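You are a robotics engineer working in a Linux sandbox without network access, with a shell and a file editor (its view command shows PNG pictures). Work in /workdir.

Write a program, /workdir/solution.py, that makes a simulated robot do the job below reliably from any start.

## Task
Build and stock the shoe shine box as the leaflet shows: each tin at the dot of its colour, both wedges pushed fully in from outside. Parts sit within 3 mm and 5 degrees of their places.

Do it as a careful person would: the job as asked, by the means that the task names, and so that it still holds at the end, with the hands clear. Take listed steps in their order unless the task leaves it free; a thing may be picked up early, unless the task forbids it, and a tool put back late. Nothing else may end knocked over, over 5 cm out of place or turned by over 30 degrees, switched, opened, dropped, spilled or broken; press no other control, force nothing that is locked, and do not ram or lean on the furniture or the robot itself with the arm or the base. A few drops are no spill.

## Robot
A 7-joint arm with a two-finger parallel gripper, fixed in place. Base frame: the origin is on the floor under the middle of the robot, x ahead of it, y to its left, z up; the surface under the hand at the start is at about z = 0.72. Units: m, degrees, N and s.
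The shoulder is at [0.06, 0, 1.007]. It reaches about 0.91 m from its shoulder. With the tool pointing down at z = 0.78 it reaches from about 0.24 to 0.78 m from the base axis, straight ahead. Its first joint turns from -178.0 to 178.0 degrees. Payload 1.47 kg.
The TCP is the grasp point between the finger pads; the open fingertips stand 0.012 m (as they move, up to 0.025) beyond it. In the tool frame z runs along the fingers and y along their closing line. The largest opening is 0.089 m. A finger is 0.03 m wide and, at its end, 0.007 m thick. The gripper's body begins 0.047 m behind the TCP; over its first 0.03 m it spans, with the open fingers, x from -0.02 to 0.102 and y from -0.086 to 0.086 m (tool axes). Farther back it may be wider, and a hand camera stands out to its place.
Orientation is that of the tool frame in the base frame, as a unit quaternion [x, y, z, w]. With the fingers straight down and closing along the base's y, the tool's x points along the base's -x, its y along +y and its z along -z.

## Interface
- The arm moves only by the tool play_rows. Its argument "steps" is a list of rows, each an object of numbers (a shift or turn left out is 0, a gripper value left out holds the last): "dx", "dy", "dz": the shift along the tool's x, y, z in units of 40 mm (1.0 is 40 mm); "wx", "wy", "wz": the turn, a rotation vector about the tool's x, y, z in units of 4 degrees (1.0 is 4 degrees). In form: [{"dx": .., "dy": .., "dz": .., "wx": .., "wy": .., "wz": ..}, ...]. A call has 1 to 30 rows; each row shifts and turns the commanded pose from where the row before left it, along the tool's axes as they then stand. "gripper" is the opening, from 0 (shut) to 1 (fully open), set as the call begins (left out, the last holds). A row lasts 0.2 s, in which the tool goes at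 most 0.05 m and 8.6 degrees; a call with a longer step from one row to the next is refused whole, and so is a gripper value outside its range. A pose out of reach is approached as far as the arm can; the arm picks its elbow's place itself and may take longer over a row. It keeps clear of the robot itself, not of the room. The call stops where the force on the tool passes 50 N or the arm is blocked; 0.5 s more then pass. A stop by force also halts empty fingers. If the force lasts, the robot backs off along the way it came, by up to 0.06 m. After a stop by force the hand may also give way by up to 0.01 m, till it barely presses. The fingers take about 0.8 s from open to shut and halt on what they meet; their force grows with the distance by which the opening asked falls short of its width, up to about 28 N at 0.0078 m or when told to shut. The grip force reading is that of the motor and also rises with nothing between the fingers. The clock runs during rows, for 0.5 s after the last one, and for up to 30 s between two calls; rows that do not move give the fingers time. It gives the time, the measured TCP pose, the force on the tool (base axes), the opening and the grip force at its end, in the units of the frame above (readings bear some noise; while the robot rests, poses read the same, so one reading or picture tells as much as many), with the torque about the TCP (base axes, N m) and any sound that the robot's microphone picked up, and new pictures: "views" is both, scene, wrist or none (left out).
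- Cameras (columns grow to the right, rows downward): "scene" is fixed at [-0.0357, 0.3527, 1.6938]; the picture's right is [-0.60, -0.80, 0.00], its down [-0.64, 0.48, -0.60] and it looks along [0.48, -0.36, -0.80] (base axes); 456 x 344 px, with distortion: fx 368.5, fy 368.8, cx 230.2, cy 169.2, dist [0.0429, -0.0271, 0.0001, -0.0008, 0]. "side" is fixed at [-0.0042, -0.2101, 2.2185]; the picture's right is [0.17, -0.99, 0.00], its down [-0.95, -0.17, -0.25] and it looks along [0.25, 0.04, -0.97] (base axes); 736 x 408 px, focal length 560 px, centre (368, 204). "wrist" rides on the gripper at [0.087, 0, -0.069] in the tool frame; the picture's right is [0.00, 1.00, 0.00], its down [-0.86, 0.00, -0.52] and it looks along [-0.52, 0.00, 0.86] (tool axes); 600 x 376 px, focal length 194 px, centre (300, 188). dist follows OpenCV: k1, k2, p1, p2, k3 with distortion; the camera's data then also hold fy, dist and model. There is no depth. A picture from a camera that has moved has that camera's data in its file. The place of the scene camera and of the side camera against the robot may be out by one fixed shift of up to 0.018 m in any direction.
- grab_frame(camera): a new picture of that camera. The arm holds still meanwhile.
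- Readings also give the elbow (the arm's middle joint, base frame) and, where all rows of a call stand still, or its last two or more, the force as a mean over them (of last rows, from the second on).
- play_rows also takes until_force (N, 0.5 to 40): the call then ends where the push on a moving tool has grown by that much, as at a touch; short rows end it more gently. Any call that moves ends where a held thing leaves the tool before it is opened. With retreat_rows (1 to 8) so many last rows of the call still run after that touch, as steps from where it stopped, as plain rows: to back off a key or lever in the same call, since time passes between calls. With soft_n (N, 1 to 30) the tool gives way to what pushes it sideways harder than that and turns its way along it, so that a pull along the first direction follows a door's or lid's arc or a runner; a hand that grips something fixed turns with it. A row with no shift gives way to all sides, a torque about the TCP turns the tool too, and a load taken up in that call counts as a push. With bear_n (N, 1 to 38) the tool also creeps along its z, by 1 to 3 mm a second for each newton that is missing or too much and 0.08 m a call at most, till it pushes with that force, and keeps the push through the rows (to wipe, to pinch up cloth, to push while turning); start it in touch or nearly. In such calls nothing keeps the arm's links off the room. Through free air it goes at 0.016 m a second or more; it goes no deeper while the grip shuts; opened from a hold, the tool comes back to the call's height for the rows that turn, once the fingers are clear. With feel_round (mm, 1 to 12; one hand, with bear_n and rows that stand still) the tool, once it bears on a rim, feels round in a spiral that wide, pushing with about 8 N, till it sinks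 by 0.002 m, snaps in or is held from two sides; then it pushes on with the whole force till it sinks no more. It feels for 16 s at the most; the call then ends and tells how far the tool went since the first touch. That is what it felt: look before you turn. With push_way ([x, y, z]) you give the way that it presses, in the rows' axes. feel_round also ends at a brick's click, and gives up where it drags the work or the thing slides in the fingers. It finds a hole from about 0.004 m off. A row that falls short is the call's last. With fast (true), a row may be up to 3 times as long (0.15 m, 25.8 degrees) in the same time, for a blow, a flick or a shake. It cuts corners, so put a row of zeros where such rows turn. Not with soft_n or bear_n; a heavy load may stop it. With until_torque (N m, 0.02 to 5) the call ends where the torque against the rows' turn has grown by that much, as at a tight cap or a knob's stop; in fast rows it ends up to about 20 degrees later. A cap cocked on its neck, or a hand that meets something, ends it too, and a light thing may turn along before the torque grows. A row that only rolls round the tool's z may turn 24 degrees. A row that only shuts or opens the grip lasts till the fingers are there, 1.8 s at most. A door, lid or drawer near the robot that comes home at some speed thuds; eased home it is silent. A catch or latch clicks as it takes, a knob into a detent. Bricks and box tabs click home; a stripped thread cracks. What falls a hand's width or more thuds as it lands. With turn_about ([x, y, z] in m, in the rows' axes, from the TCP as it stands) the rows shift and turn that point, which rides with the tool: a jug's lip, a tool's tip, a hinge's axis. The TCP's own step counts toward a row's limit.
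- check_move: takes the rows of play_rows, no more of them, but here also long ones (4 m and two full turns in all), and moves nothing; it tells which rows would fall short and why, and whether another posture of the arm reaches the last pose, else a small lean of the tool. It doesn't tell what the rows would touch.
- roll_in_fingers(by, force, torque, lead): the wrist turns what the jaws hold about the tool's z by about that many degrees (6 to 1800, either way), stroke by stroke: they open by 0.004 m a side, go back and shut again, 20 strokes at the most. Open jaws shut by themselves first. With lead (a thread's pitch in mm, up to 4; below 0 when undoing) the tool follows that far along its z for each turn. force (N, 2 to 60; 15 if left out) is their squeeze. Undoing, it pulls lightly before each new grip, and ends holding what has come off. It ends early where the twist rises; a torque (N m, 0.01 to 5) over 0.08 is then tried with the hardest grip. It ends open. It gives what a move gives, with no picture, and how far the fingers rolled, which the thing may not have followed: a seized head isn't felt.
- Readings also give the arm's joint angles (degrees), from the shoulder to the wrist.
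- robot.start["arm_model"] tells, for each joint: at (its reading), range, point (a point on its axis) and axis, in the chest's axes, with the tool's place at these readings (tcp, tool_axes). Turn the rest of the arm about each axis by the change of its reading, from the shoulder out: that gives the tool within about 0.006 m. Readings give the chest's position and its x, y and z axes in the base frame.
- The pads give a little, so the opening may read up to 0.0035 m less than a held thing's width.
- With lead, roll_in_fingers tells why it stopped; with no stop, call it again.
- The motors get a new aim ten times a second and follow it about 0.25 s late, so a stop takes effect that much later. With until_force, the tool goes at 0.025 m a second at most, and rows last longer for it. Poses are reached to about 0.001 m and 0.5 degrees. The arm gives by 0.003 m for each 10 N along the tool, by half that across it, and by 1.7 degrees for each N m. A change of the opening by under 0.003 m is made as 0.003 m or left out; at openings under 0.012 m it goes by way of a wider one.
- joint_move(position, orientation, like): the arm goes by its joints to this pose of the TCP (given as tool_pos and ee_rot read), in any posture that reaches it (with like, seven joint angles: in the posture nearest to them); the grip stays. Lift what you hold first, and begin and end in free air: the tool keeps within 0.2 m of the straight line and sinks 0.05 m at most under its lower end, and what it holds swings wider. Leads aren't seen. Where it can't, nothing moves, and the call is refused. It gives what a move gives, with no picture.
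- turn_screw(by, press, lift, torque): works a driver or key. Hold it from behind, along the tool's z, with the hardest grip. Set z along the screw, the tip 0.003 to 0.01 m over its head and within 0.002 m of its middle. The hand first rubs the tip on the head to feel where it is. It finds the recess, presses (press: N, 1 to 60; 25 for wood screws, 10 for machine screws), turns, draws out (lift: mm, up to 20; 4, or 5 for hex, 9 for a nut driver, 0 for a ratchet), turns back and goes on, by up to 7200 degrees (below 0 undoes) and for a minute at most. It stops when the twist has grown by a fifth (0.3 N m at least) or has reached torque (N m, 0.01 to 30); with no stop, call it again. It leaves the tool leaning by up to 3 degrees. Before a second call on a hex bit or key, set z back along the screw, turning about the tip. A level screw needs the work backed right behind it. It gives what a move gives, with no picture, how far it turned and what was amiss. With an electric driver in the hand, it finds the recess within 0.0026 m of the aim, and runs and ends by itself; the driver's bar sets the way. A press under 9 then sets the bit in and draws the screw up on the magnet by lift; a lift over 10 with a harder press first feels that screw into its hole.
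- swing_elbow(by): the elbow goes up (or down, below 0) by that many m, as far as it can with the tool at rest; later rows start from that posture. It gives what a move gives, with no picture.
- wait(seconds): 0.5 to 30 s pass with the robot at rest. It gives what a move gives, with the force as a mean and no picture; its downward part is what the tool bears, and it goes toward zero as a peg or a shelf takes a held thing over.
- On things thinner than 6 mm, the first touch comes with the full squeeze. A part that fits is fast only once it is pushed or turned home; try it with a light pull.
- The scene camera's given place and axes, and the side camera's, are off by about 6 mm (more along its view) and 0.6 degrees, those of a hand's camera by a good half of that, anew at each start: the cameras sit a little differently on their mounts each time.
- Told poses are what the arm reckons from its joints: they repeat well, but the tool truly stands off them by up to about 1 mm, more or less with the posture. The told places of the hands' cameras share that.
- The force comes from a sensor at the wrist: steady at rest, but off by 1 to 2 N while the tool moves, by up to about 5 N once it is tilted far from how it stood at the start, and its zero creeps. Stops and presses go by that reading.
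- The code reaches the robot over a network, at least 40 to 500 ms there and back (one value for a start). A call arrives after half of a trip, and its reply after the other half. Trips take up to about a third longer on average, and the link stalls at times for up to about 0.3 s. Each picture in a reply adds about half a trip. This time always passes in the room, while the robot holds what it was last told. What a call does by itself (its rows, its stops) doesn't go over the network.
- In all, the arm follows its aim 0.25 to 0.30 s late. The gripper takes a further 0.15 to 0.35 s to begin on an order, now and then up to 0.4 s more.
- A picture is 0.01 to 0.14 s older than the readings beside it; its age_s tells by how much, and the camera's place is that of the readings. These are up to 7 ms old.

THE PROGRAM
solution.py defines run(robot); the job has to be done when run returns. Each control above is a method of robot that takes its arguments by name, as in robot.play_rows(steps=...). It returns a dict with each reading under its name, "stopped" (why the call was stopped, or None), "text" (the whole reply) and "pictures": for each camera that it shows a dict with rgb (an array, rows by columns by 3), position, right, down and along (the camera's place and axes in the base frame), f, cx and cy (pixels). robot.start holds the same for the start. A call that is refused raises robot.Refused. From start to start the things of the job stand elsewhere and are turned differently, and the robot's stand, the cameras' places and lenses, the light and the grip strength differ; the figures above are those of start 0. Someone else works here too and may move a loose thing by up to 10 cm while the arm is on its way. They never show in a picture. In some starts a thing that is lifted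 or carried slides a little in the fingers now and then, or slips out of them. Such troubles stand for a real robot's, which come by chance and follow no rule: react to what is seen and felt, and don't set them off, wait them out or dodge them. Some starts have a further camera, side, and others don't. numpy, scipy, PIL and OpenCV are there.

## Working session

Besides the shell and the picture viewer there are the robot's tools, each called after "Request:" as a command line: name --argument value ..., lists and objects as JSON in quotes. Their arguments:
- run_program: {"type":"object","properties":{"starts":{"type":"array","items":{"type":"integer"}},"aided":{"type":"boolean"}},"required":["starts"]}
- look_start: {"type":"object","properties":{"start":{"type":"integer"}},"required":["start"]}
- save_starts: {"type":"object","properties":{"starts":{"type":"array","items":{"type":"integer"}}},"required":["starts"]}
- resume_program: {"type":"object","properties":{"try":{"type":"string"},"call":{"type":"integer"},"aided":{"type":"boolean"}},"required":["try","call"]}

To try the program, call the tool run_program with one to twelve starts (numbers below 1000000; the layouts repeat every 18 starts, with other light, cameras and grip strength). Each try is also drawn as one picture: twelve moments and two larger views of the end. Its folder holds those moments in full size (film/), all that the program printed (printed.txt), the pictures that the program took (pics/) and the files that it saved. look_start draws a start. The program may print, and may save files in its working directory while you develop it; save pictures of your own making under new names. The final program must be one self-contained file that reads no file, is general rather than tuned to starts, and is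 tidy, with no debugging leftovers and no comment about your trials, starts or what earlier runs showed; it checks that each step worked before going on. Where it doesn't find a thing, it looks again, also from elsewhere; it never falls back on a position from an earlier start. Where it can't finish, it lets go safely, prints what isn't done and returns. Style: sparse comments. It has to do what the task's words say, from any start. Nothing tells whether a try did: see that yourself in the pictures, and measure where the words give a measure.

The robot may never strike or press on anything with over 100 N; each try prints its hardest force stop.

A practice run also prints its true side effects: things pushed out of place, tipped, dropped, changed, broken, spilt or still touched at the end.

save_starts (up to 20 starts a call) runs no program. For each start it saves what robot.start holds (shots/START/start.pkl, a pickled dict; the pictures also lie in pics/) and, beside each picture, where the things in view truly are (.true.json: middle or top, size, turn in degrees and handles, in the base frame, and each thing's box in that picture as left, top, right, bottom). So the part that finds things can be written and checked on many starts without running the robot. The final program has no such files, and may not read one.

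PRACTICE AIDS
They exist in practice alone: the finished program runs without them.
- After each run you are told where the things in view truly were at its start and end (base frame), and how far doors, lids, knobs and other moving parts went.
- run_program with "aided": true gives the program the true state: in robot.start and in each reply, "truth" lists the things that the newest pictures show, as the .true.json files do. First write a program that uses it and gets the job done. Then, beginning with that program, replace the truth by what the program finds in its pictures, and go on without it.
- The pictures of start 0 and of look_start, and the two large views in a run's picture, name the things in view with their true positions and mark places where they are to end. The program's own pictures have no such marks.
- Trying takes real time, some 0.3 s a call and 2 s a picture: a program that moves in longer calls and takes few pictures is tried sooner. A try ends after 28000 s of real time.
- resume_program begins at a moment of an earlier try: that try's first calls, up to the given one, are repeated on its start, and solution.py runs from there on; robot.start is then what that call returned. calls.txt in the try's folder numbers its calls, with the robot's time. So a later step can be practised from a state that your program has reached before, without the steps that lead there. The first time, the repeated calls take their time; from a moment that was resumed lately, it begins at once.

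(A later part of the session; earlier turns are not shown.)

```bash
cd /workdir && cat src/a_geom.py src/b_shapes.py
```

```text
"""Builds and stocks the shoe shine box. Shapes are given in mm, everything else in m and degrees."""
import itertools
from functools import cached_property, lru_cache

import cv2
import numpy as np
from scipy import ndimage
from scipy.sparse.csgraph import dijkstra
from scipy.spatial import ConvexHull, KDTree
from scipy.spatial.transform import Rotation

import time  #D
np.set_printoptions(precision=2, suppress=True, linewidth=200)  #D
def log(*a, **k): print(*a, flush=True, file=open('log.txt', 'a'), **k)  #D
def show(T): return '(%s)' % ' '.join('%.1f' % v for v in np.r_[T[:3, 3] * 1e3, np.degrees(rotvec(T))])  #D
import pickle  #D
def dump(job, tag, part, T, view): pickle.dump((tag, part.name, T, view.told, job.opening, View.mount, View.pine, [(b.name, b.T) for b in job.standing(part)]), open('dump.pkl', 'ab'))  #D
RESUME = None  #D
class Counted:  #D
    def __init__(s, r): s.r, s.n, s.start, s.Refused = r, 0, r.start, r.Refused  #D
    def __getattr__(s, k):  #D
        s.n += 1  #D
        return getattr(s.r, k)  #D
def keep(job):  #D
    n = job.robot.n + (RESUME['n'] if RESUME else 0); L = lambda T: None if T is None else np.asarray(T).tolist()  #D
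    st = dict(n=n, mount=L(View.mount), pine=L(View.pine), frame=L(job.frame), aim=L(job.aim), parts=[(L(p.T), p.seated) for p in job.parts], dots=job.dots,  #D
              cradles=[([p.kind.cradle for p in job.parts].index(c.shape), L(c.T)) for c in job.cradles[1:]], seats=[job.parts.index(s.part) if s.part else None for t in job.steps for s in t])  #D
    open('states.txt', 'a').write(repr(st) + '\n'); log('state', n, job.reply['time_s'])  #D
def restore(job, parts):  #D
    job.parts = [job.plate] + parts; View.mount, View.pine = np.array(RESUME['mount']), np.float32(RESUME['pine']); job.settle(np.array(RESUME['parts'][0][0]), STRAYS); job.aim = np.array(RESUME['aim'])  #D
    for p, (T, s) in zip(job.parts, RESUME['parts']): p.T, p.seated = T and np.array(T), s  #D
    job.cradles = [Body('cradle', BAR_RESTS, job.frame)] + [Body('cradle', job.parts[i].kind.cradle, np.array(T)) for i, T in RESUME['cradles']]  #D
    return RESUME['dots']  #D
MM = 1e-3
X, Y, Z = np.eye(3)
FILLET = [(1, 0), (0.87, 0.5), (0.5, 0.87), (0, 1)]


# ---------------------------------------------------------------- poses and shapes

def pose(position=(0, 0, 0), axes=np.eye(3)):
    T = np.eye(4)
    T[:3, :3], T[:3, 3] = axes, position
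    return T


def shift(x=0, y=0, z=0):
    return pose((x, y, z))


def turn(axis, degrees):
    return pose(axes=cv2.Rodrigues(np.radians(degrees) * np.asarray(axis, float))[0])


def twist(v):
    return pose(v[:3], cv2.Rodrigues(np.array(v[3:6], float))[0])


def inv(T):
    return pose(-T[:3, :3].T @ T[:3, 3], T[:3, :3].T)


def apply(T, points):
    return np.asarray(points) @ T[:3, :3].T + T[:3, 3]


def unit(v):
    return v / (np.linalg.norm(v, axis=-1, keepdims=True) + 1e-12)


def angle(a, b):
    return np.degrees(np.arccos(np.clip(unit(a) @ unit(b), -1, 1)))


def rotvec(T):
    return Rotation.from_matrix(T[:3, :3]).as_rotvec()


def apart(A, B, point):
    """How far two poses differ: the distance at a point of theirs, and the angle."""
    return np.linalg.norm(apply(A, point) - apply(B, point)), np.degrees(np.linalg.norm(rotvec(inv(A) @ B)))


def heading(v):
    return np.degrees(np.arctan2(v[1], v[0]))


def box(xs, ys, zs):
    return np.array(list(itertools.product(xs, ys, zs)), float)


def upright(outline, thickness):
    return np.array([(x, y, z) for x, z in outline for y in (-thickness / 2, thickness / 2)], float)


def slab(outline, zs):
    return np.array([(x, y, z) for x, y in outline for z in zs], float)


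def ring(radius, x=0, y=0, n=32):
    a = np.arange(n) * 2 * np.pi / n
    return np.c_[x + radius * np.cos(a), y + radius * np.sin(a)]


def lathe(profile, x=0, y=0, n=32):
    return np.vstack([slab(ring(r, x, y, n), [z]) for r, z in profile])


def rounded(length, width, radius):
    corner = ring(radius, n=16)[:5] + (length / 2 - radius, width / 2 - radius)
    return np.vstack([corner * s for s in itertools.product((1, -1), repeat=2)])


def pillow(length, width, radius, bottom, top, fillet):
    insets = fillet * (1 - np.array(FILLET))
    return np.vstack([slab(rounded(length - 2 * a, width - 2 * a, radius - a), (bottom + b, top - b)) for a, b in insets])


def mirrored(*pieces):
    return [p * (s, 1, 1) for p in pieces for s in (1, -1)]


def spread(a, b, spacing, least=1):
    n = max(least, int(round(np.linalg.norm(b - a) / spacing)))
    return a + (b - a) * ((np.arange(n) + 0.5) / n)[:, None]


class Shape:
    """A union of convex pieces, with sample points on its edges and on its skin."""

    def __init__(self, pieces, colours=None, marks=(), spacing=3.0, grain=6.0, blurred=()):
        self.pieces = [np.asarray(p, float) * MM for p in pieces]
        hulls = [ConvexHull(p) for p in self.pieces]
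        self.planes = [np.unique(h.equations.round(6), axis=0) for h in hulls]
        self.corners = np.vstack([p[h.vertices] for p, h in zip(self.pieces, hulls)])
        self.bounds = np.array([self.corners.min(0), self.corners.max(0)])
        self.centre = self.bounds.mean(0)
        self.radius = np.linalg.norm(self.corners - self.centre, axis=1).max()
        colours = colours or [""] * len(hulls)
        edges = [self.creases(h, spacing * MM)[:0 if i in blurred else None] for i, h in enumerate(hulls)]
        for outline in marks:
            outline = np.asarray(outline, float) * MM
            facing = unit(np.cross(outline[1] - outline[0], outline[2] - outline[1]))
            edges.append([np.r_[p, unit(b - a), facing, facing, 1]
                          for a, b in zip(outline, np.roll(outline, 1, 0)) for p in spread(a, b, spacing * MM)])
        self.edge_colour = np.repeat(colours + colours[:1] * len(marks), [len(e) for e in edges])
        edges = np.vstack(edges)
        self.edge, self.tangent, self.side_a, self.side_b = np.split(edges[:, :12], 4, axis=1)
        self.sharp = edges[:, 12] > 0
        skin = [self.faces(h, grain * MM) for h in hulls]
        self.skin, self.normal = np.split(np.vstack(skin), 2, axis=1)
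        self.colour = np.repeat(colours, [len(s) for s in skin])
        self.probes = np.vstack([self.corners, self.skin, self.edge[self.sharp][::2]])

    def distance(self, points):
        return np.min([(points @ p[:, :3].T + p[:, 3]).max(1) for p in self.planes], axis=0)

    def rim(self, eye):
        """Which edge points lie on the outline, as seen from the eye."""
        rays = eye - self.edge
        return ((rays * self.side_a).sum(1) > 0) != ((rays * self.side_b).sum(1) > 0)

    def creases(self, hull, spacing):
        rows = []
        for i, (face, neighbours) in enumerate(zip(hull.simplices, hull.neighbors)):
            for k, j in enumerate(neighbours):
                na, nb = hull.equations[[i, j], :3]
                if j > i and na @ nb < 0.9999:
                    a, b = hull.points[np.delete(face, k)]
                    inward = unit(na * (na @ nb) - nb), unit(nb * (na @ nb) - na)
                    rows += [np.r_[p, unit(b - a), na, nb, na @ nb < 0.8, inward[0], inward[1]]
                             for p in spread(a, b, spacing)]
        rows = np.array(rows)
        exposed = [self.distance(rows[:, :3] + 3e-4 * rows[:, t:t + 3] + 1e-4 * rows[:, n:n + 3]) > 0
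                   for t, n in ((13, 6), (16, 9))]
        return rows[exposed[0] & exposed[1], :13]

    def faces(self, hull, grain):
        corners = hull.points[hull.simplices]
        area = np.linalg.norm(np.cross(corners[:, 1] - corners[:, 0], corners[:, 2] - corners[:, 0]), axis=1) / 2
        k = np.arange(max(6, int(area.sum() / grain ** 2))) + 0.5
        face = np.searchsorted(np.cumsum(area), k / len(k) * area.sum())
        a, b = np.sqrt(k * 0.7549 % 1)[:, None], (k * 0.5698 % 1)[:, None]
        points = corners[face, 0] * (1 - a) + corners[face, 1] * a * (1 - b) + corners[face, 2] * a * b
        normals = hull.equations[face, :3]
        return np.c_[points, normals][self.distance(points + 1e-4 * normals) > 0]

    def hides(self, eye, points, slack):
        """Which points lie behind this shape, grown by slack, as seen from the eye."""
        rays = points - eye
        length = np.linalg.norm(rays, axis=1)
        near = np.linalg.norm(np.cross(rays, self.centre - eye), axis=1) < (self.radius + abs(slack)) * length
        hidden = np.zeros(len(points), bool)
        if near.any():
            for planes in self.planes:
                rate = rays[near] @ planes[:, :3].T
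                reach = (slack - planes[:, 3] - planes[:, :3] @ eye) / np.where(rate == 0, 1e-12, rate)
                enter = np.where(rate < 0, reach, 0).max(1)
                leave = np.where(rate >= 0, reach, np.inf).min(1)
                hidden[near] |= (enter < leave) & (enter < 1 - (1.5 * MM + max(slack, 0)) / length[near])
        return hidden


class Body:
    def __init__(self, name, shape, T=None):
        self.name, self.shape, self.T = name, shape, T

    @property
    def centre(self):
        return apply(self.T, self.shape.centre)

    @property
    def bottom(self):
        return apply(self.T, self.shape.corners)[:, 2].min()

    def hides(self, eye, points, slack):
        back = inv(self.T)
        return self.shape.hides(apply(back, eye), apply(back, points), slack)

    def gap(self, other, limit):
        """The distance to another body, up to the limit; below zero where they overlap."""
        if np.linalg.norm(self.centre - other.centre) < self.shape.radius + other.shape.radius + limit:
            for a, b in ((self, other), (other, self)):
                local = apply(inv(a.T) @ b.T, b.shape.probes)
                low, high = a.shape.bounds
                local = local[((local > low - abs(limit)) & (local < high + abs(limit))).all(1)]
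                if len(local):
                    limit = min(limit, a.shape.distance(local).min())
        return limit


# ---------------------------------------------------------------- the kit

TIN_SLOTS = [(33, y) for y in (104, 67, 30, -7)]
POCKETS = {"black": (-34, 72), "beige": (-34, -36)}
BOTTLE_HOLES = [(36, -55), (36, -102)]
DAUBER_HOLE = (-30, -109)
SPAN, DEPTH, DOT_X = 138, 14, 1
TABLE_HEIGHT = 0.72


def frame_of(x, y, length, width):
    return [(x + i * length / 2, y + j * width / 2) for i, j in ((1, 1), (-1, 1), (-1, -1), (1, -1))]


CUTOUTS = ([frame_of(x, y, 49.7, 19.4) for x, y in TIN_SLOTS]
           + [frame_of(x, y, 33.6, 97.5) for x, y in POCKETS.values()]
           + [frame_of(0, y, 80.7, 12.6) for y in (SPAN, -SPAN)]
           + [ring(15.5, x, y, 24) for x, y in BOTTLE_HOLES] + [ring(5.4, *DAUBER_HOLE, 12)])
PLATE = Shape([box((-86, 86), (-156, 156), (-22, 0))], ["pine"], [slab(c, [0]) for c in CUTOUTS], 5, 12)
TIN = lathe([(25.8 + 2 * i, s * (7 + 2 * j)) for s in (1, -1) for i, j in FILLET], n=40)[:, [0, 2, 1]]
LABEL = [slab(ring(r, n=24), [-9])[:, [0, 2, 1]] for r in (20.9, 23)]
TINS = {c: Shape([TIN], [c], LABEL, 4, 5) for c in ("black", "brown", "red", "blue")}
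DAUBER = Shape([lathe([(5, 0), (5, 69)], n=16), lathe([(9, 69), (11, 71), (11, 82.5)], n=24),
                lathe([(10, 82.5), (11, 96)], n=16)], ["pine", "pine", "black"], grain=4, blurred=[2])
BOTTLE = Shape([lathe([(14, 0), (15, 1), (15, 56), (13, 59), (7, 62.5)]), lathe([(8.9, 62.5), (8.9, 78)])],
               ["white", "green"], grain=5)
BRUSHES = {c: Shape([pillow(97.6, 33, 7, 19, 35, 3), box((-46, 46), (-13.5, 13.5), (0, 19))], [c, ""], blurred=[1])
           for c in ("black", "beige", "red")}
PANEL = Shape([box((-40, 40), (-5.9, 5.9), (0, 14)), box((-84, 84), (-6, 6), (14, 48)),
               box((-67.6, 67.6), (-6, 6), (48, 70)), *mirrored(box((76.4, 84), (-6, 6), (48, 70))),
               upright([(-50, 70), (50, 70), (26, 118), (-26, 118)], 12), box((-15, 15), (-6, 6), (118, 129.6)),
               *mirrored(box((5.6, 15), (-6, 6), (129.6, 141))),
               upright([(-15, 141), (15, 141), (15, 151), (12, 155), (-12, 155), (-15, 151)], 12)],
              ["pine"] * 10, spacing=4, grain=8)
SLAT = Shape([upright([(-158, 12), (158, 12), (158, 34), (154, 38), (-154, 38), (-158, 34)], 8),
              box((-131.5, 131.5), (-4, 4), (0, 12)), *mirrored(box((144.5, 158), (-4, 4), (0, 12)))],
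             ["walnut"] * 4, spacing=4, grain=8)
BAR = Shape([box((-131.4, 131.4), (-25, 25), (0, 12)),
             *mirrored(box((131.4, 144.6), (15.4, 25), (0, 12)), box((131.4, 144.6), (-25, -15.4), (0, 12)),
                       slab([(144.6, s * 25) for s in (1, -1)] + [p for p in rounded(330, 50, 6) if p[0] > 0], (0, 12)),
                       lathe([(4, 12), (4, 19.5), (2.7, 22)], x=40, n=12))], ["pine"] * 9,
            [slab(ring(4, x, n=16), [12]) for x in (40, -40)], spacing=4, grain=9, blurred=(7, 8))
WEDGE = Shape([box((-20.7, -7.3), (-6.7, 6.7), (0, 19.7)),
               np.vstack([box([-7.3], (-5, 5), (0, 8.9)), box([15], (-5, 5), (0, 8.3)), box([21], (-3, 3), (0, 5))])],
              ["walnut"] * 2, spacing=2, grain=3)
HEEL = [(-70, 8), (-67.3, 16), (-60, 21.8), (-20, 21.8)]
SOLE = [(-20, 21.8), (25, 27.8), (55, 22.5), (67.5, 10), (70, 3)]
FOOTREST = Shape([slab([(x, s * y) for x, y in half for s in (1, -1)], (0, 19.5)) for half in (HEEL, SOLE)]
                 + [box((-30.5, -23), (-19.5, 19.5), (19.5, 25.5))], ["walnut", "walnut", "black"],
                 [slab(frame_of(x, 0, 4.2, 36), [20]) for x in np.arange(8) * 9 - 6.2])
BOWL = Shape([lathe([(46, 0), (56, 8), (62.5, 22), (68.5, 48), (68.5, 51)])], ["blue"], [slab(ring(64), [51])], 6, 10)
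BOWL.edge_colour[(BOWL.side_a != BOWL.side_b).any(1)] = ""


def block(xs, ys, zs):
    return Shape([box(xs, ys, zs)], spacing=1000, grain=1000)


# These are placed from the middle of the plate's top.
MAT = block((-178, 182), (-455, 455), (-31, -22))
TABLE = block((-600, 900), (-1000, 1000), (-200, -31))
LEAFLETS = Shape([upright([(235, -31), (380, 255), (600, 255), (600, -31)], 1400)], spacing=1000, grain=1000)
UNSEEN = block((-250, 300), (-750, 600), (-31, 140))
STRAYS = block((-250, 300), (-750, 600), (-31, 55))
CORNER_STOPS = block((-94, 94), (-164, 164), (-22, -14))
BAR_RESTS = Shape([box((119, 175), (y - 5, y + 5), (-22, -14)) for y in (90, -90)], spacing=10)
FOREARM = Shape([lathe([(45, -260), (68, -60), (68, 20), (45, 50)], n=10)], spacing=25, grain=25)
COLUMN = Shape([lathe([(85, 700), (85, 1100)], 60, n=12), box((-150, 190), (-130, 130), (600, 755))], spacing=40, grain=50)


def finger_reach(opening):
    return np.sqrt(0.055 ** 2 - (opening / 2 - 0.009) ** 2) - 0.030


def hand_shape(opening):
    return hand_at(int(round(opening / MM)))


@lru_cache(None)
def hand_at(opening):
    h, tip = opening / 2, finger_reach(opening * MM) / MM
    lean = np.arcsin((h - 9) / 55) + 0.33
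    knuckle = np.vstack([ring(7, 35 + 51 * np.sin(lean), 51 * np.cos(lean) - 91, 8), [(h + 16, tip - 42), (46, -93), (h + 8, tip - 60)]])
    finger = [box((-15.5, 15.5), (h, h + 6.5), (tip - 38, tip)), box((-11, 11), (h + 3, h + 13), (tip - 42, tip - 11)),
              np.vstack([box((-16, 16), (h + 1, h + 18), [tip - 41]), box((-14, 14), (h + 4, h + 24), [tip - 62])]),
              slab(knuckle, (-8, 8))[:, [2, 0, 1]]]
    housing = [np.vstack([box((-20, 24), (-50, 50), [-47]), box((-36, 36), (-50, 50), [-135])]),
               box((-56, -25), (-17, 17), (-119, -81)), lathe([(53, -150), (53, -172), (45, -290)], n=10)]
    camera = [upright([(71, -77), (94, -62), (109, -85), (86, -100)], 44), np.vstack([box([30], (-8, 8), (-128, -115)), box([80], (-8, 8), (-100, -85))])]
    shape = Shape([f * (1, s, 1) for f in finger for s in (1, -1)] + housing + camera, spacing=6, grain=12)
    shape.planes = shape.planes[:-2]
    return shape


class Kind:
    """What parts of one sort have in common.

    rests: the ways it can lie, as (turn, yaw after which it looks the same, height of its support, odds).
    steady: the rests in which it may be put down. pinches: (point, closing axis, width, cost), in mm.
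    spins: the turns that leave it the same. cradle: the holder that it comes in.
    """

    def __init__(self, shape, rests, steady=(), pinches=(), spins=(0,), spin_axis=Z, cradle=None):
        self.shape, self.steady, self.pinches, self.cradle = shape, steady, pinches, cradle
        self.rests = [(self.resting(turned, lift * MM), period, odds) for turned, period, lift, odds in rests]
        self.spin_axis, self.spins = spin_axis, np.array([turn(spin_axis, a) for a in spins])

    def resting(self, turned, lift):
        centre = apply(turned, self.shape.centre)
        return shift(-centre[0], -centre[1], lift - apply(turned, self.shape.corners)[:, 2].min()) @ turned

    @cached_property
    def grips(self):
        """Tool poses in the part's frame, with their widths and costs."""
        grips = []
        for point, axis, width, extra in self.pinches:
            swings = [180] if axis is self.spin_axis and len(self.spins) > 2 else range(0, 360, 15)
            for y, swing, depth, aside in itertools.product((axis, -axis), swings, (14, 9, 5, 1.5), (0, 6, -6, 12, -12)):
                z = apply(turn(axis, swing), np.roll(axis, 1))
                x = np.cross(y, z)
                tip = (point + depth * z + aside * x) * MM
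                cost = extra + ((14 - depth) / 9) ** 2 + (aside / 12) ** 2
                grips.append((pose(tip - finger_reach(width * MM) * z, np.c_[x, y, z]), width * MM, cost))
        return tuple(map(np.array, zip(*grips)))

    @lru_cache(None)
    def admits(self, grip):
        """Whether the hand can come up to that grip and touch the part with its pads alone."""
        tool, width, part = self.grips[0][grip], self.grips[1][grip], Body("part", self.shape, AS_IS)
        return all(Body("hand", hand_shape(width + wider), tool @ shift(z=-back)).gap(part, need) >= need
                   for wider, back, need in ((2 * MM, 0, 0.2 * MM), (PLAY, 0, 2 * MM), (PLAY, 0.015, 2 * MM), (PLAY, 0.03, 2 * MM)))


AS_IS, ROUND, ALL_ROUND = np.eye(4), 1, range(0, 360, 15)
PLAY, LET_GO = 0.007, 0.005
TIN_KINDS = {c: Kind(shape, [(AS_IS, 360, 0, 1), (turn(X, -90), ROUND, 0, 0.9), (turn(X, 90), ROUND, 0, 0.9)], (1, 2),
                     [((0, 0, 14), Y, 18, 0), ((0, 0, 0), X, 56, 3)], ALL_ROUND, Y, block((-28, 28), (-16, 16), (-28, -19)))
             for c, shape in TINS.items()}
BRUSH_KINDS = {c: Kind(shape, [(AS_IS, 180, 0, 1), (turn(X, 86), 360, 0, 0.9), (turn(Y, 90), 360, 0, 0.8),
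                               (turn(X, 180), 180, 0, 0.6)], (0, 2, 1),
                       [((0, 0, 27), Y, 33, 0), ((25, 0, 27), Y, 33, 0.3), ((20, 0, 17.5), Z, 35, 0.6),
                        ((38, 0, 17.5), Z, 35, 2)], (0, 180))
               for c, shape in BRUSHES.items()}
DAUBER_KIND = Kind(DAUBER, [(AS_IS, ROUND, 0, 1), (turn(Y, 85), 360, 0, 0.9)], (1,), [((0, 0, 78), Y, 22, 0)], ALL_ROUND,
                   cradle=Shape([lathe([(11, 0), (11, 14)], n=8)], spacing=10))
BOTTLE_KIND = Kind(BOTTLE, [(AS_IS, ROUND, 0, 1), (turn(Y, 90), 360, 0, 1), (turn(Y, 58), 360, 0, 0.9)], (0, 1),
                   [((0, 0, 47), Y, 30, 0), ((0, 0, 34), Y, 30, 0.3)], ALL_ROUND)
PANEL_KIND = Kind(PANEL, [(AS_IS, 180, 0, 1), (turn(X, 90), 360, 0, 0.9)], (0, 1),
                  [((0, 0, 143), Y, 12, 0), ((0, 0, 140), X, 30, 2)], (0, 180), cradle=block((-48, 48), (-14, 14), (0, 11)))
SLAT_KIND = Kind(SLAT, [(AS_IS, 180, 0, 1), (turn(X, 90), 360, 0, 0.9)], (0,), [((x, 0, 30), Y, 8, x / 200) for x in (0, 56)], (0, 180),
                 cradle=Shape(mirrored(box((85, 105), (-12, 12), (0, 12))), spacing=10))
BAR_KIND = Kind(BAR, [(AS_IS, 180, 8, 1), (AS_IS, 180, 0, 1), (turn(Y, 4), 360, 0, 1)], (1,), [((0, 0, 7), Y, 50, 0)], (0, 180))
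WEDGE_KIND = Kind(WEDGE, [(AS_IS, 360, 0, 1), (turn(X, 90), 360, 0, 0.95), (turn(X, -90), 360, 0, 0.95),
                          (turn(Y, -90), 360, 0, 0.85)], (0, 1, 2),
                  [((-14, 0, 12), Y, 14, 0), ((-14, 0, 9.85), Z, 20, 0.3), ((-14, 0, 18.5), X, 14, 1)]
                  + [((-14, y, 13.6), X, 14, 1) for y in (6.9, -6.9)])
FOOTREST_KIND = Kind(FOOTREST, [(AS_IS, 360, 0, 1)], (0,), [((-36, 0, 12), Y, 49, 0)])
BOWL_KIND = Kind(BOWL, [(AS_IS, ROUND, 0, 1)])


class Part(Body):
    """T is None while its place is not known."""

    def __init__(self, name, kind):
        super().__init__(name, kind.shape)
        self.kind, self.seated, self.last_place, self.merit = kind, False, None, 0

    @property
    def upright(self):
        return angle(self.T[:3, 2], Z) < 20

    def lose(self):
        self.last_place, self.T = self.centre, None
```

```bash
cd /workdir && cat src/c_see.py src/d_arm.py src/e_move.py
```

```text
# ---------------------------------------------------------------- seeing

CAMERA = pose((0.0865, 0, -0.0701), np.array([(0, 1, 0), (-0.8558, 0, -0.5173), (-0.5173, 0, 0.8558)]).T)


class View:
    """A picture from the hand's camera. The mount's error is shared by all views."""
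    mount = np.eye(4)
    pine = np.array([0.68, 0.41, 0.16], np.float32)

    def __init__(self, picture, opening):
        self.told = pose(picture["position"], unit(np.array([picture[k] for k in ("right", "down", "along")])).T)
        self.f, self.middle = picture["f"], np.array([picture["cx"], picture["cy"]]) - 0.5
        self.rgb = np.asarray(picture["rgb"])
        self.linear = (self.rgb.astype(np.float32) / 255) ** 2.2
        self.hand = Body("hand", hand_shape(opening), self.told @ inv(CAMERA))

    @property
    def T(self):
        return self.told @ View.mount

    @property
    def eye(self):
        return self.T[:3, 3]

    def project(self, points, T=None):
        local = apply(inv(self.T if T is None else T), points)
        return self.middle + self.f * local[..., :2] / np.maximum(local[..., 2:], 1e-3)

    def sample(self, image, pixels):
        pixels = np.asarray(pixels, np.float32)
        return cv2.remap(image, pixels[..., 0], pixels[..., 1], cv2.INTER_LINEAR, borderMode=cv2.BORDER_REPLICATE)

    def shows(self, points, others=(), hand_slack=2 * MM):
        pixels = self.project(points)
        shown = ((pixels > 3) & (pixels < np.array(self.rgb.shape[1::-1]) - 4)).all(1)
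        for body, slack in [(self.hand, hand_slack)] + [(b, 0.5 * MM) for b in others]:
            if shown.any():
                shown[shown] = ~body.hides(self.eye, points[shown], slack)
        return shown

    def outline(self, shape, T, others=()):
        """Which of the shape's edge points are in view, with their pixels and the outward normals there."""
        eye = apply(inv(T), self.eye)
        rays = unit(eye - shape.edge)
        a, b = (rays * shape.side_a).sum(1), (rays * shape.side_b).sum(1)
        index = np.flatnonzero(shape.rim(eye) | (shape.sharp & (a > 0.15) & (b > 0.15)))
        index = index[~shape.hides(eye, shape.edge[index], -0.2 * MM)]
        index = index[self.shows(apply(T, shape.edge[index]), others)]
        pixels, ahead, outside = (self.project(apply(T, shape.edge[index] + MM * d))
                                  for d in (0, shape.tangent[index], (shape.side_a + shape.side_b)[index]))
        normals = unit(ahead - pixels)[:, ::-1] * (1, -1)
        return index, pixels, normals * np.sign(((outside - pixels) * normals).sum(1, keepdims=True))

    def find_edges(self, pixels, normals, colours, two_sided, reach):
        """For each pixel, the likeliest edge along its normal that has the colour inside, and its weight."""
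        steps = np.arange(-reach - 3, reach + 3.1, 0.5)
        line = pixels[:, None] + steps[:, None] * normals[:, None]
        along = (normals[:, ::-1] * (1, -1))[:, None]
        profile = sum(self.sample(self.linear, line + k * along) for k in (-1, 0, 1)) / 3
        alike = np.ones(profile.shape[:2])
        for colour in set(colours) - {""}:
            alike[colours == colour] = np.minimum(1, 0.15 + 3 * likeness(profile[colours == colour], colour))
        alike = np.maximum(alike[:, :-9], alike[:, 9:] * two_sided[:, None])[:, 1:-1]
        inner, outer, steps = profile[:, 3:-6], profile[:, 6:-3], steps[3:-6] + 0.75
        slope = np.linalg.norm(outer - inner, axis=2)
        contrast = np.linalg.norm((outer - inner) / (outer + inner + 0.012), axis=2)[:, 1:-1]
        peak = (slope[:, 1:-1] >= slope[:, :-2]) & (slope[:, 1:-1] > slope[:, 2:])
        weight = peak * alike * np.clip((contrast - 0.04) / 0.15, 0, 1)
        k, row = (weight * np.minimum(contrast, 0.3) ** 0.5 * np.exp(-(steps[1:-1] / reach) ** 2)).argmax(1), np.arange(len(pixels))
        before, top, after = slope[row, k], slope[row, k + 1], slope[row, k + 2]
        offset = steps[k + 1] + 0.25 * np.clip((after - before) / (2 * top - before - after + 1e-9), -1, 1)
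        return pixels + offset[:, None] * normals, weight[row, k]

    def match(self, shape, T, others, reach):
        index, pixels, normals = self.outline(shape, T, others)
        if not len(index):
            return index, pixels, normals, np.zeros(0)
        flat = (shape.side_a[index] == shape.side_b[index]).all(1)
        pixels, weight = self.find_edges(pixels, normals, shape.edge_colour[index], flat, reach)
        return index, pixels, normals, weight


def fit(shape, T, views, loose, others=(), reaches=(6, 4, 2.5, 2), axes=np.eye(3)):
    """Moves the shape till its edges lie on those of the pictures.

    loose says how far it may be off: mm along, and degrees about, the given axes; six more values free the mount.
    The outline may swell or shrink a little, as blur makes it.
    Returns the pose and the share of its edges that were found, balanced over their directions.
    """
    frame = pose(apply(T, shape.centre), axes)
    local, mount = inv(frame) @ T, View.mount
    scale = np.array(loose) * np.resize([MM] * 3 + [np.radians(1)] * 3, len(loose))
    x, prior = np.zeros(len(loose) + 1), np.eye(len(loose) + 1)

    def placed(x):
        if len(loose) > 6:
            View.mount = mount @ twist((x[:-1] * scale)[6:])
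        return frame @ twist(x[:-1] * scale) @ local

    def errors(x):
        T = placed(x)
        return 0.4 * x[-1] * rim + np.concatenate([((view.project(apply(T, shape.edge[index])) - pixels) * normals).sum(1)
                                                   for view, (index, pixels, normals, _) in zip(views, found)])

    for reach in reaches:
        found = [view.match(shape, placed(x), others, reach) for view in views]
        if sum(len(m[0]) for m in found) < 8:
            return T, 0.0
        rim = np.concatenate([shape.rim(apply(inv(placed(x)), view.eye))[m[0]] for view, m in zip(views, found)])
        weight, error = np.concatenate([m[3] for m in found]), errors(x)
        slopes = np.stack([(errors(x + 1e-3 * e) - error) / 1e-3 for e in prior], axis=1)
        step = 0 * x
        for width in np.geomspace(reach, reach / 5, 6):
            w = weight / (1 + ((error + slopes @ step) / width) ** 2) ** 2 / max(1, width)
            step = -np.linalg.solve(slopes.T @ (w[:, None] * slopes) + prior, slopes.T @ (w * error) + x)
        x = x + step
    good, T = weight * np.exp(-(errors(x) / 0.9) ** 2), placed(x)
    across = np.vstack([unit(np.cross(shape.tangent[m[0]], shape.edge[m[0]] - apply(inv(T), view.eye))) ** 2
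                        for view, m in zip(views, found)])
    return T, float(np.prod((good @ across + 3 * good.mean()) / (across.sum(0) + 3)) ** (1 / 3))


# Hues and the span of brightness, as logarithms against the plate's pine.
TONES = {"pine": (0.05, -0.08, -1.7, 0.8), "beige": (-0.1, 0.25, -1.0, 0.9), "walnut": (0.18, 0.12, -3.6, -1.2),
         "black": (-0.33, 0.65, -5.0, -2.0), "white": (-0.42, 0.65, -1.0, 1.5), "brown": (0.45, -0.1, -2.8, -0.8),
         "red": (1.8, 0.45, -2.8, -0.3), "blue": (-0.95, 1.9, -2.6, 0.0), "green": (-1.9, -0.25, -2.6, -0.3)}


def likeness(linear, colour):
    r, g, b = np.moveaxis(np.log(linear / View.pine + 0.01), -1, 0)
    red, blue, darkest, lightest = TONES[colour]
    level = (r + g + b) / 3
    off = (((r - g - red) / (0.17 + 0.3 * abs(red))) ** 2 + ((b - g - blue) / (0.27 + 0.15 * abs(blue))) ** 2
           + ((level - np.clip(level, darkest, lightest)) / 0.4) ** 2)
    return np.exp(-off / 2)


def colour_fit(shape, T, views, others=()):
    """How well the pictures show the shape's colours where its skin would be."""
    found = {c: [] for c in set(shape.colour) - {""}}
    for view in views:
        eye = apply(inv(T), view.eye)
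        index = np.flatnonzero((unit(eye - shape.skin) * shape.normal).sum(1) > 0.3)
        index = index[~shape.hides(eye, shape.skin[index], -0.2 * MM)]
        index = index[view.shows(apply(T, shape.skin[index]), others)]
        for colour in found:
            points = apply(T, shape.skin[index[shape.colour[index] == colour]])
            if len(points):
                found[colour] += list(likeness(view.sample(view.linear, view.project(points)[None])[0], colour))
    means = [np.mean(f) for f in found.values() if f] or [0]
    return float(np.prod(means) ** (1 / len(means)))


def best_views(shape, T, views, others, count):
    centre = apply(T, shape.centre)
    points = apply(T, shape.skin[::max(1, len(shape.skin) // 40)])
    views = sorted(views, key=lambda v: np.linalg.norm(v.eye - centre))
    merits = [v.shows(points, others).mean() ** 2 / (0.1 + np.linalg.norm(v.eye - centre)) ** 2 for v in views]
    return [views[i] for i in np.argsort(merits)[::-1][:count] if merits[i] > 0.2 * max(merits)]


class Scan:
    """Views laid onto slices at given heights over the ground. What has that height lines up in all of them."""
    PITCH, LAYER, BINS = 2.5 * MM, 4 * MM, 12

    def __init__(self, views, frame, xs, ys, ground):
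        self.views, self.frame, self.layers = views, frame, {}
        x, y = np.meshgrid(np.arange(*xs, self.PITCH), np.arange(*ys, self.PITCH), indexing="ij")
        self.grid = np.dstack([x, y, ground(x, y)])
        self.local = [np.float32(np.moveaxis(apply(inv(v.T) @ frame, self.grid), -1, 0)).copy() for v in views]
        self.free = [self.past_hand(v) for v in views]

    @staticmethod
    def past_hand(view):
        rows, columns = view.rgb.shape[:2]
        pixels = np.dstack(np.meshgrid(np.arange(2, columns, 4), np.arange(2, rows, 4))).reshape(-1, 2)
        points = apply(view.T, 0.3 * np.c_[(pixels - view.middle) / view.f, np.ones(len(pixels))])
        free = view.shows(points, hand_slack=4 * MM).reshape(-1, len(range(2, columns, 4)))
        return cv2.resize(np.float32(free), (columns, rows))

    def make_layer(self, height):
        field, colour, total = 0, 0, 10
        for view, local, free in zip(self.views, self.local, self.free):
            x, y, z = local + np.float32(height * view.T[2, :3, None, None])
            pixels = [float(m) + float(view.f) * p / np.maximum(z, 1e-3) for m, p in zip(view.middle, (x, y))]
            weight = cv2.remap(free, *pixels, cv2.INTER_LINEAR) / (0.03 + x * x + y * y + z * z) ** 3
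            tone = np.log(cv2.remap(view.linear, *pixels, cv2.INTER_LINEAR, borderMode=cv2.BORDER_REPLICATE) + 0.012)
            gy, gx = (cv2.Sobel(tone, -1, *d, scale=0.25) for d in ((1, 0), (0, 1)))
            cos, sin = (cv2.transform(p, np.ones((1, 3))) for p in (gy * gy - gx * gx, -2 * gx * gy))
            field = field + np.stack([cos, sin]) * (weight / (cv2.magnitude(cos, sin) + 0.15))
            colour, total = colour + tone * weight[..., None], total + weight
        layer = {"colour": np.maximum(np.exp(colour / total[..., None]) - 0.012, 0)}
        for i, a in enumerate(2 * np.pi * np.arange(self.BINS) / self.BINS):
            edges = np.maximum(field[0] * float(np.cos(a)) + field[1] * float(np.sin(a)), 0) / total
            layer[i] = cv2.blur(cv2.dilate(edges, np.ones((2, 2))), (2, 2), anchor=(0, 0)) + 0.001
        return layer

    def map_of(self, height, key):
        """The strength of edges of one direction, or the likeness to a colour, at that height."""
        k = round(height / self.LAYER)
        if k not in self.layers:
            self.layers[k] = self.make_layer(k * self.LAYER)
        if key not in self.layers[k]:
            self.layers[k][key] = likeness(self.layers[k]["colour"], key)
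        return self.layers[k][key]

    def gathered(self, points, maps):
        """For every place, the mean of the maps at the points' offsets from it."""
        total = np.zeros(self.grid.shape[:2], np.float32)
        rows, columns = total.shape
        for (i, j), values in zip(np.round(points[:, :2] / self.PITCH).astype(int).tolist(), maps):
            if abs(i) < rows and abs(j) < columns:
                total[max(0, -i):rows - max(0, i), max(0, -j):columns - max(0, j)] += \
                    values[max(0, i):rows + min(0, i), max(0, j):columns + min(0, j)]
        return total / max(1, len(points))

    def vacant(self, bodies):
        mask = np.ones(self.grid.shape[:2], np.float32)
        for body in bodies:
            cells = (apply(inv(self.frame) @ body.T, body.shape.corners) - self.grid[0, 0])[:, 1::-1] / self.PITCH
            cv2.fillConvexPoly(mask, cv2.convexHull(np.int32(np.round(cells))), 0.88 if body.shape is PLATE else 0)
        return mask

    def candidates(self, shape, rest, period, count, taken=()):
        """The likeliest poses of the shape, lying as rest says and turned about the vertical."""
        eye = apply(inv(rest), (0.001, 0.001, 5))
        a, b = shape.side_a @ unit(eye), shape.side_b @ unit(eye)
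        rim = ((a > 0) != (b > 0)) | (shape.sharp & (a > 0.1) & (b > 0.1))
        rim = np.flatnonzero(rim & (np.abs(shape.tangent @ rest[2, :3]) < 0.65) & ~shape.hides(eye, shape.edge, -0.2 * MM))
        top = (shape.normal @ rest[2, :3] > 0.6) & (shape.colour != "") & ~shape.hides(eye, shape.skin, -0.2 * MM)
        lengthwise = np.abs(shape.tangent[rim] @ rest[0, :3]) > np.abs(shape.tangent[rim] @ rest[1, :3])
        along, across, top = (i[np.linspace(0, len(i) - 1, min(n, len(i))).astype(int)]
                              for i, n in ((rim[lengthwise], 40), (rim[~lengthwise], 40), (np.flatnonzero(top), 16)))
        reach = np.linalg.norm(apply(rest, shape.corners)[:, :2], axis=1).max()
        vacant = self.vacant(taken)
        best, best_yaw = np.zeros((2, *vacant.shape), np.float32)
        for yaw in np.linspace(0, period, int(np.radians(period) * reach / 0.007) + 1, endpoint=False):
            T = turn(Z, yaw) @ rest
            skin = apply(T, shape.skin[top])
            score = 0.15 + self.gathered(skin, [self.map_of(p[2], c) for p, c in zip(skin, shape.colour[top])])
            score *= self.gathered(skin, [vacant] * len(skin)) ** 3
            for group in (along, across):
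                points = apply(T, shape.edge[group])
                bins = np.round(heading(T[:3, :3] @ shape.tangent[group].T) / 180 * self.BINS).astype(int) % self.BINS
                score *= np.sqrt(self.gathered(points, [self.map_of(p[2], i) for p, i in zip(points, bins.tolist())]))
            best_yaw[score > best] = yaw
            best = np.maximum(best, score)
        peaks = np.argwhere((best == ndimage.maximum_filter(best, 7)) & (best > 0.1))
        peaks = sorted(map(tuple, peaks), key=lambda p: -best[p])[:count]
        return [(best[p], self.frame @ pose(self.grid[p]) @ turn(Z, best_yaw[p]) @ rest) for p in peaks]


# ---------------------------------------------------------------- the arm

SHOULDER = np.array([0.06, 0, 1.007])
JOINT_POINTS = SHOULDER + MM * np.array([(0, 0, 0), (0, 0, 0), (0, 0, 293), (52.5, 0, 293), (-25, 0, 635.5),
                                         (-25, 0, 635.5), (-101, 0, 732.5)])
STRETCHED = pose(SHOULDER + (-0.101, 0, 0.8823), np.diag([-1, -1, 1]))
JOINT_LIMITS = np.array([(-165, 165), (-100, 105), (-1, 1), (40, 172), (-150, 150), (14, 135), (-165, 165)])
FULL_OPENING = 0.089


class Trouble(Exception):
    """A step did not go as planned."""


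class Blocked(Trouble):
    """A step can't be done while things stand as they do."""


def tool_at(joints):
    T = np.eye(4)
    for point, axis, q in zip(JOINT_POINTS, (Z, Y, Z, Y, Z, Y, Z), joints):
        T = T @ pose(point) @ turn(axis, q) @ pose(-point)
    return T @ STRETCHED


def forearm_at(tool, joints):
    T = tool @ inv(STRETCHED)
    for i, axis in ((6, Z), (5, Y)):
        T = T @ pose(JOINT_POINTS[i]) @ turn(axis, -joints[i]) @ pose(-JOINT_POINTS[i])
    return Body("forearm", FOREARM, T @ pose(JOINT_POINTS[5]))


def postures(tools):
    """Joint angles with the elbow straight up for each tool pose; NaN where there are none."""
    tools = np.reshape(tools, (-1, 4, 4))
    tcp, x, z = tools[:, :3, 3] - SHOULDER, tools[:, :3, 0], tools[:, :3, 2]
    upper, fore = np.hypot(0.0525, 0.293), np.hypot(0.0775, 0.3425)
    upper_lean, fore_lean = np.arctan2(0.0525, 0.293), np.arctan2(-0.0775, 0.3425)
    forearm = unit((tcp - 0.2468 * z) * (1, 1, 0))
    for _ in range(14):
        y6 = unit(np.cross(forearm, z))
        x6 = np.cross(y6, z)
        wrist = tcp + 0.076 * x6 - 0.2468 * z
        out = unit(wrist * (1, 1, 0))
        cosine = ((wrist ** 2).sum(1) - upper ** 2 - fore ** 2) / (2 * upper * fore)
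        bend = np.arccos(np.clip(cosine, -1, 1))
        q2 = (np.arctan2((wrist * out).sum(1), wrist[:, 2]) - upper_lean
              - np.arctan2(fore * np.sin(bend), upper + fore * np.cos(bend)))
        q4 = bend + upper_lean - fore_lean
        before, forearm = forearm, np.sin(q2 + q4)[:, None] * out + np.cos(q2 + q4)[:, None] * Z

    def between(a, b, axis):
        return np.arctan2((np.cross(a, b) * axis).sum(1), (a * b).sum(1))

    joints = np.degrees(np.c_[np.arctan2(out[:, 1], out[:, 0]), q2, 0 * q2, q4, between(np.cross(Z, out), y6, forearm),
                              between(forearm, z, y6), between(-x6, x, z)])
    valid = ((joints > JOINT_LIMITS[:, 0]) & (joints < JOINT_LIMITS[:, 1])).all(1)
    joints[~valid | (np.linalg.norm(before - forearm, axis=1) > 0.003)] = np.nan
    return joints


class Arm:
    """Wraps the robot's controls. aim is the commanded pose, hold the held part's pose in the tool's frame."""

    def __init__(self, robot):
        self.robot = robot
        self.read(robot.start)
        self.aim = self.tool
        self.held, self.hold, self.width = None, None, None

    def read(self, reply):
        self.tool = pose(reply["tool_pos"], Rotation.from_quat(reply["ee_rot"]).as_matrix())
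        self.joints, self.opening = np.array(reply["joint angles"], float), reply["opening"]
        self.force, self.stopped = np.array(reply["force"], float), reply["stopped"]
        self.reply = reply  #D

    def slide(self, goal, step=0.015, **options):
        """Goes straight to the goal. Returns whether it got there without a stop."""
        start, way, spin = self.aim, goal[:3, 3] - self.aim[:3, 3], rotvec(inv(self.aim) @ goal)
        n = int(max(np.linalg.norm(way) / step, np.degrees(np.linalg.norm(spin)) / 4)) + 1
        rows = []
        for i in range(n):
            axes = (start @ twist(np.r_[0, 0, 0, spin * i / n]))[:3, :3]
            values = np.r_[way @ axes / 0.04, np.degrees(spin) / 4] / n
            rows.append(dict(zip(("dx", "dy", "dz", "wx", "wy", "wz"), values.tolist())))
        for i in range(0, n, 30):
            self.read(self.robot.play_rows(steps=rows[i:i + 30], **options))
            if self.stopped:
                break
        done = min(1, (self.tool - start)[:3, 3] @ way / (way @ way + 1e-9)) if self.stopped else 1
        self.aim = pose(done * way) @ start @ twist(np.r_[0, 0, 0, spin * max(0, done)])
        self.check()
        return not self.stopped

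    def swing(self, joints):
        goal = tool_at(joints)
        try:
            self.read(self.robot.joint_move(position=goal[:3, 3].tolist(), like=joints.tolist(),
                                            orientation=Rotation.from_matrix(goal[:3, :3]).as_quat().tolist()))
        except self.robot.Refused as refusal:
            raise Trouble(f"a move was refused: {refusal}")
        self.aim = self.tool if self.stopped else goal
        self.check()
        if self.stopped:
            raise Trouble(f"a move was {self.stopped}")

    def grip(self, opening):
        self.read(self.robot.play_rows(steps=[{}], gripper=float(np.clip(opening / FULL_OPENING, 0, 1))))

    def look(self):
        return View(self.robot.grab_frame(camera="wrist")["pictures"]["wrist"], self.opening)

    def check(self):
        if self.held and self.opening < self.width - 0.005:
            part, self.held = self.held, None
            part.T = self.tool @ self.hold
            part.lose()
            raise Trouble(f"the {part.name} slipped out of the fingers")


DOWN = pose(axes=np.diag([1, -1, -1]))
ROOM = 0.02


def outward(point):
    return unit((point - SHOULDER) * (1, 1, 0))


class Mover(Arm):
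    """Moves the hand, and what it holds, clear of the bodies that it knows. Sideways it moves only over the floor."""

    def __init__(self, robot):
        super().__init__(robot)
        self.fixtures, self.parts = [Body("column", COLUMN, np.eye(4))], []
        self.floor = Body("floor", block((-1000, 1000), (-1000, 1000), (0, 170)), shift(z=TABLE_HEIGHT))

    def standing(self, *apart_from):
        return [b for b in self.parts if b.T is not None and b is not self.held and b not in apart_from]

    def load(self, tool):
        return [Body("load", self.held.shape, tool @ self.hold)] if self.held else []

    def room(self, joints, limit):
        """The free distance around the hand, its load and the forearm, up to the limit."""
        tool = tool_at(joints)
        movers = [Body("hand", hand_shape(self.opening), tool), forearm_at(tool, joints)] + self.load(tool)
        for a, b in itertools.product(movers, self.standing() + self.fixtures + [self.floor]):
            limit = a.gap(b, limit)
        return limit

    def over(self, tool):
        """The lowest pose above this one from which the hand is free to move off."""
        tools = [shift(z=rise) @ tool for rise in np.arange(0, 0.3, 0.01)]
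        for higher, joints in zip(tools, postures(tools)):
            if not np.isnan(joints[0]):
                tool = higher
                if self.room(joints, ROOM) >= ROOM:
                    break
        return tool

    def clear_way(self, stops, room):
        """Whether the way through these postures keeps its distance, as far as its two ends allow."""
        way = []
        for a, b in zip(stops, stops[1:]):
            way += list(np.linspace(a, b, int(np.radians(np.abs(b - a)) @ (0.6, 0.5, 0.3, 0.4, 0.2, 0.3, 0.15) / 0.025) + 2))
        ends = [(tool_at(q)[:3, 3], self.room(q, room)) for q in (way[0], way[-1])]
        for joints in way[len(way) // 2::4] + way:
            place = tool_at(joints)[:3, 3]
            need = min([room] + [free - 2 * MM + 0.1 * np.linalg.norm(place - end) for end, free in ends])
            if self.room(joints, need) < need:
                return False
        return True

    @staticmethod
    def raised(tool, height):
        inward = -outward(tool[:3, 3])
        steps = sorted(np.arange(-0.1, 0.3, 0.02), key=abs)
        joints = postures([pose(s * inward + max(0, height - tool[2, 3]) * Z) @ tool for s in steps])
        return [q for q in joints if not np.isnan(q[0])][:1]

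    def detours(self, goal, end):
        yield []
        for rise in (0.03, 0.07, 0.12, 0.18, 0.25, 0.32):
            height = max(self.tool[2, 3], goal[2, 3]) + rise
            first, second = self.raised(self.tool, height), self.raised(goal, height)
            yield from (first, second, first + second)
        first, second = ([np.array([q[0], 0, q[2], 90, 0, 90, q[6]])] for q in (self.joints, end))
        yield from (first, second, first + second)

    def route(self, goal):
        end = postures(goal)[0]
        if np.isnan(end[0]):
            raise Trouble("the pose is out of reach")
        for room in (0.025, 0.018, 0.012, 0.008):
            for by_way_of in self.detours(goal, end):
                if self.clear_way([self.joints] + by_way_of + [end], room):
                    return by_way_of + [end]
        raise Trouble("there is no free way")

    def travel(self, goal):
        for stop in self.route(goal):
            for joints in np.linspace(self.joints, stop, int(abs(stop[0] - self.joints[0]) / 55) + 2)[1:]:
                self.swing(joints)

    def rise(self):
        self.slide(self.over(self.aim))

    def creep(self, goal, slack=0.0):
        if not self.slide(goal, until_force=6) and np.linalg.norm((goal - self.tool)[:3, 3]) > slack:
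            raise Trouble("the hand met something on its way")

    def vantages(self, target, distance, yaw):
        """Tool poses that show the target, best first. At yaw, the camera's side of the hand is to point."""
        out = outward(target)
        sight = CAMERA[:3, 3] + distance * unit(np.array([-0.25, 0, 1]))
        choices = itertools.product((0, 20, -20, 45, -45, 75, -75, 110, -110, 180), (0, 12, -12, 24, 36, 48), (0, 0.05, 0.1))
        choices = sorted(choices, key=lambda c: abs(c[0]) / 2 + abs(c[1]) + 400 * c[2])
        tools = np.array([pose(target) @ turn(np.cross(out, Z), lean) @ turn(Z, yaw + aside) @ DOWN @ pose(-sight - back * Z)
                          for aside, lean, back in choices])
        return (T for T, q in zip(tools, postures(tools)) if not np.isnan(q[0]) and self.room(q, ROOM) >= ROOM)

    def look_at(self, target, distance, yaws):
        """Views of the target from those of these sides that the hand can get to."""
        views = []
        for yaw in yaws:
            for tool in itertools.islice(self.vantages(target, distance, yaw), 1):
                self.travel(tool)
                views.append(self.look())
        return views
```

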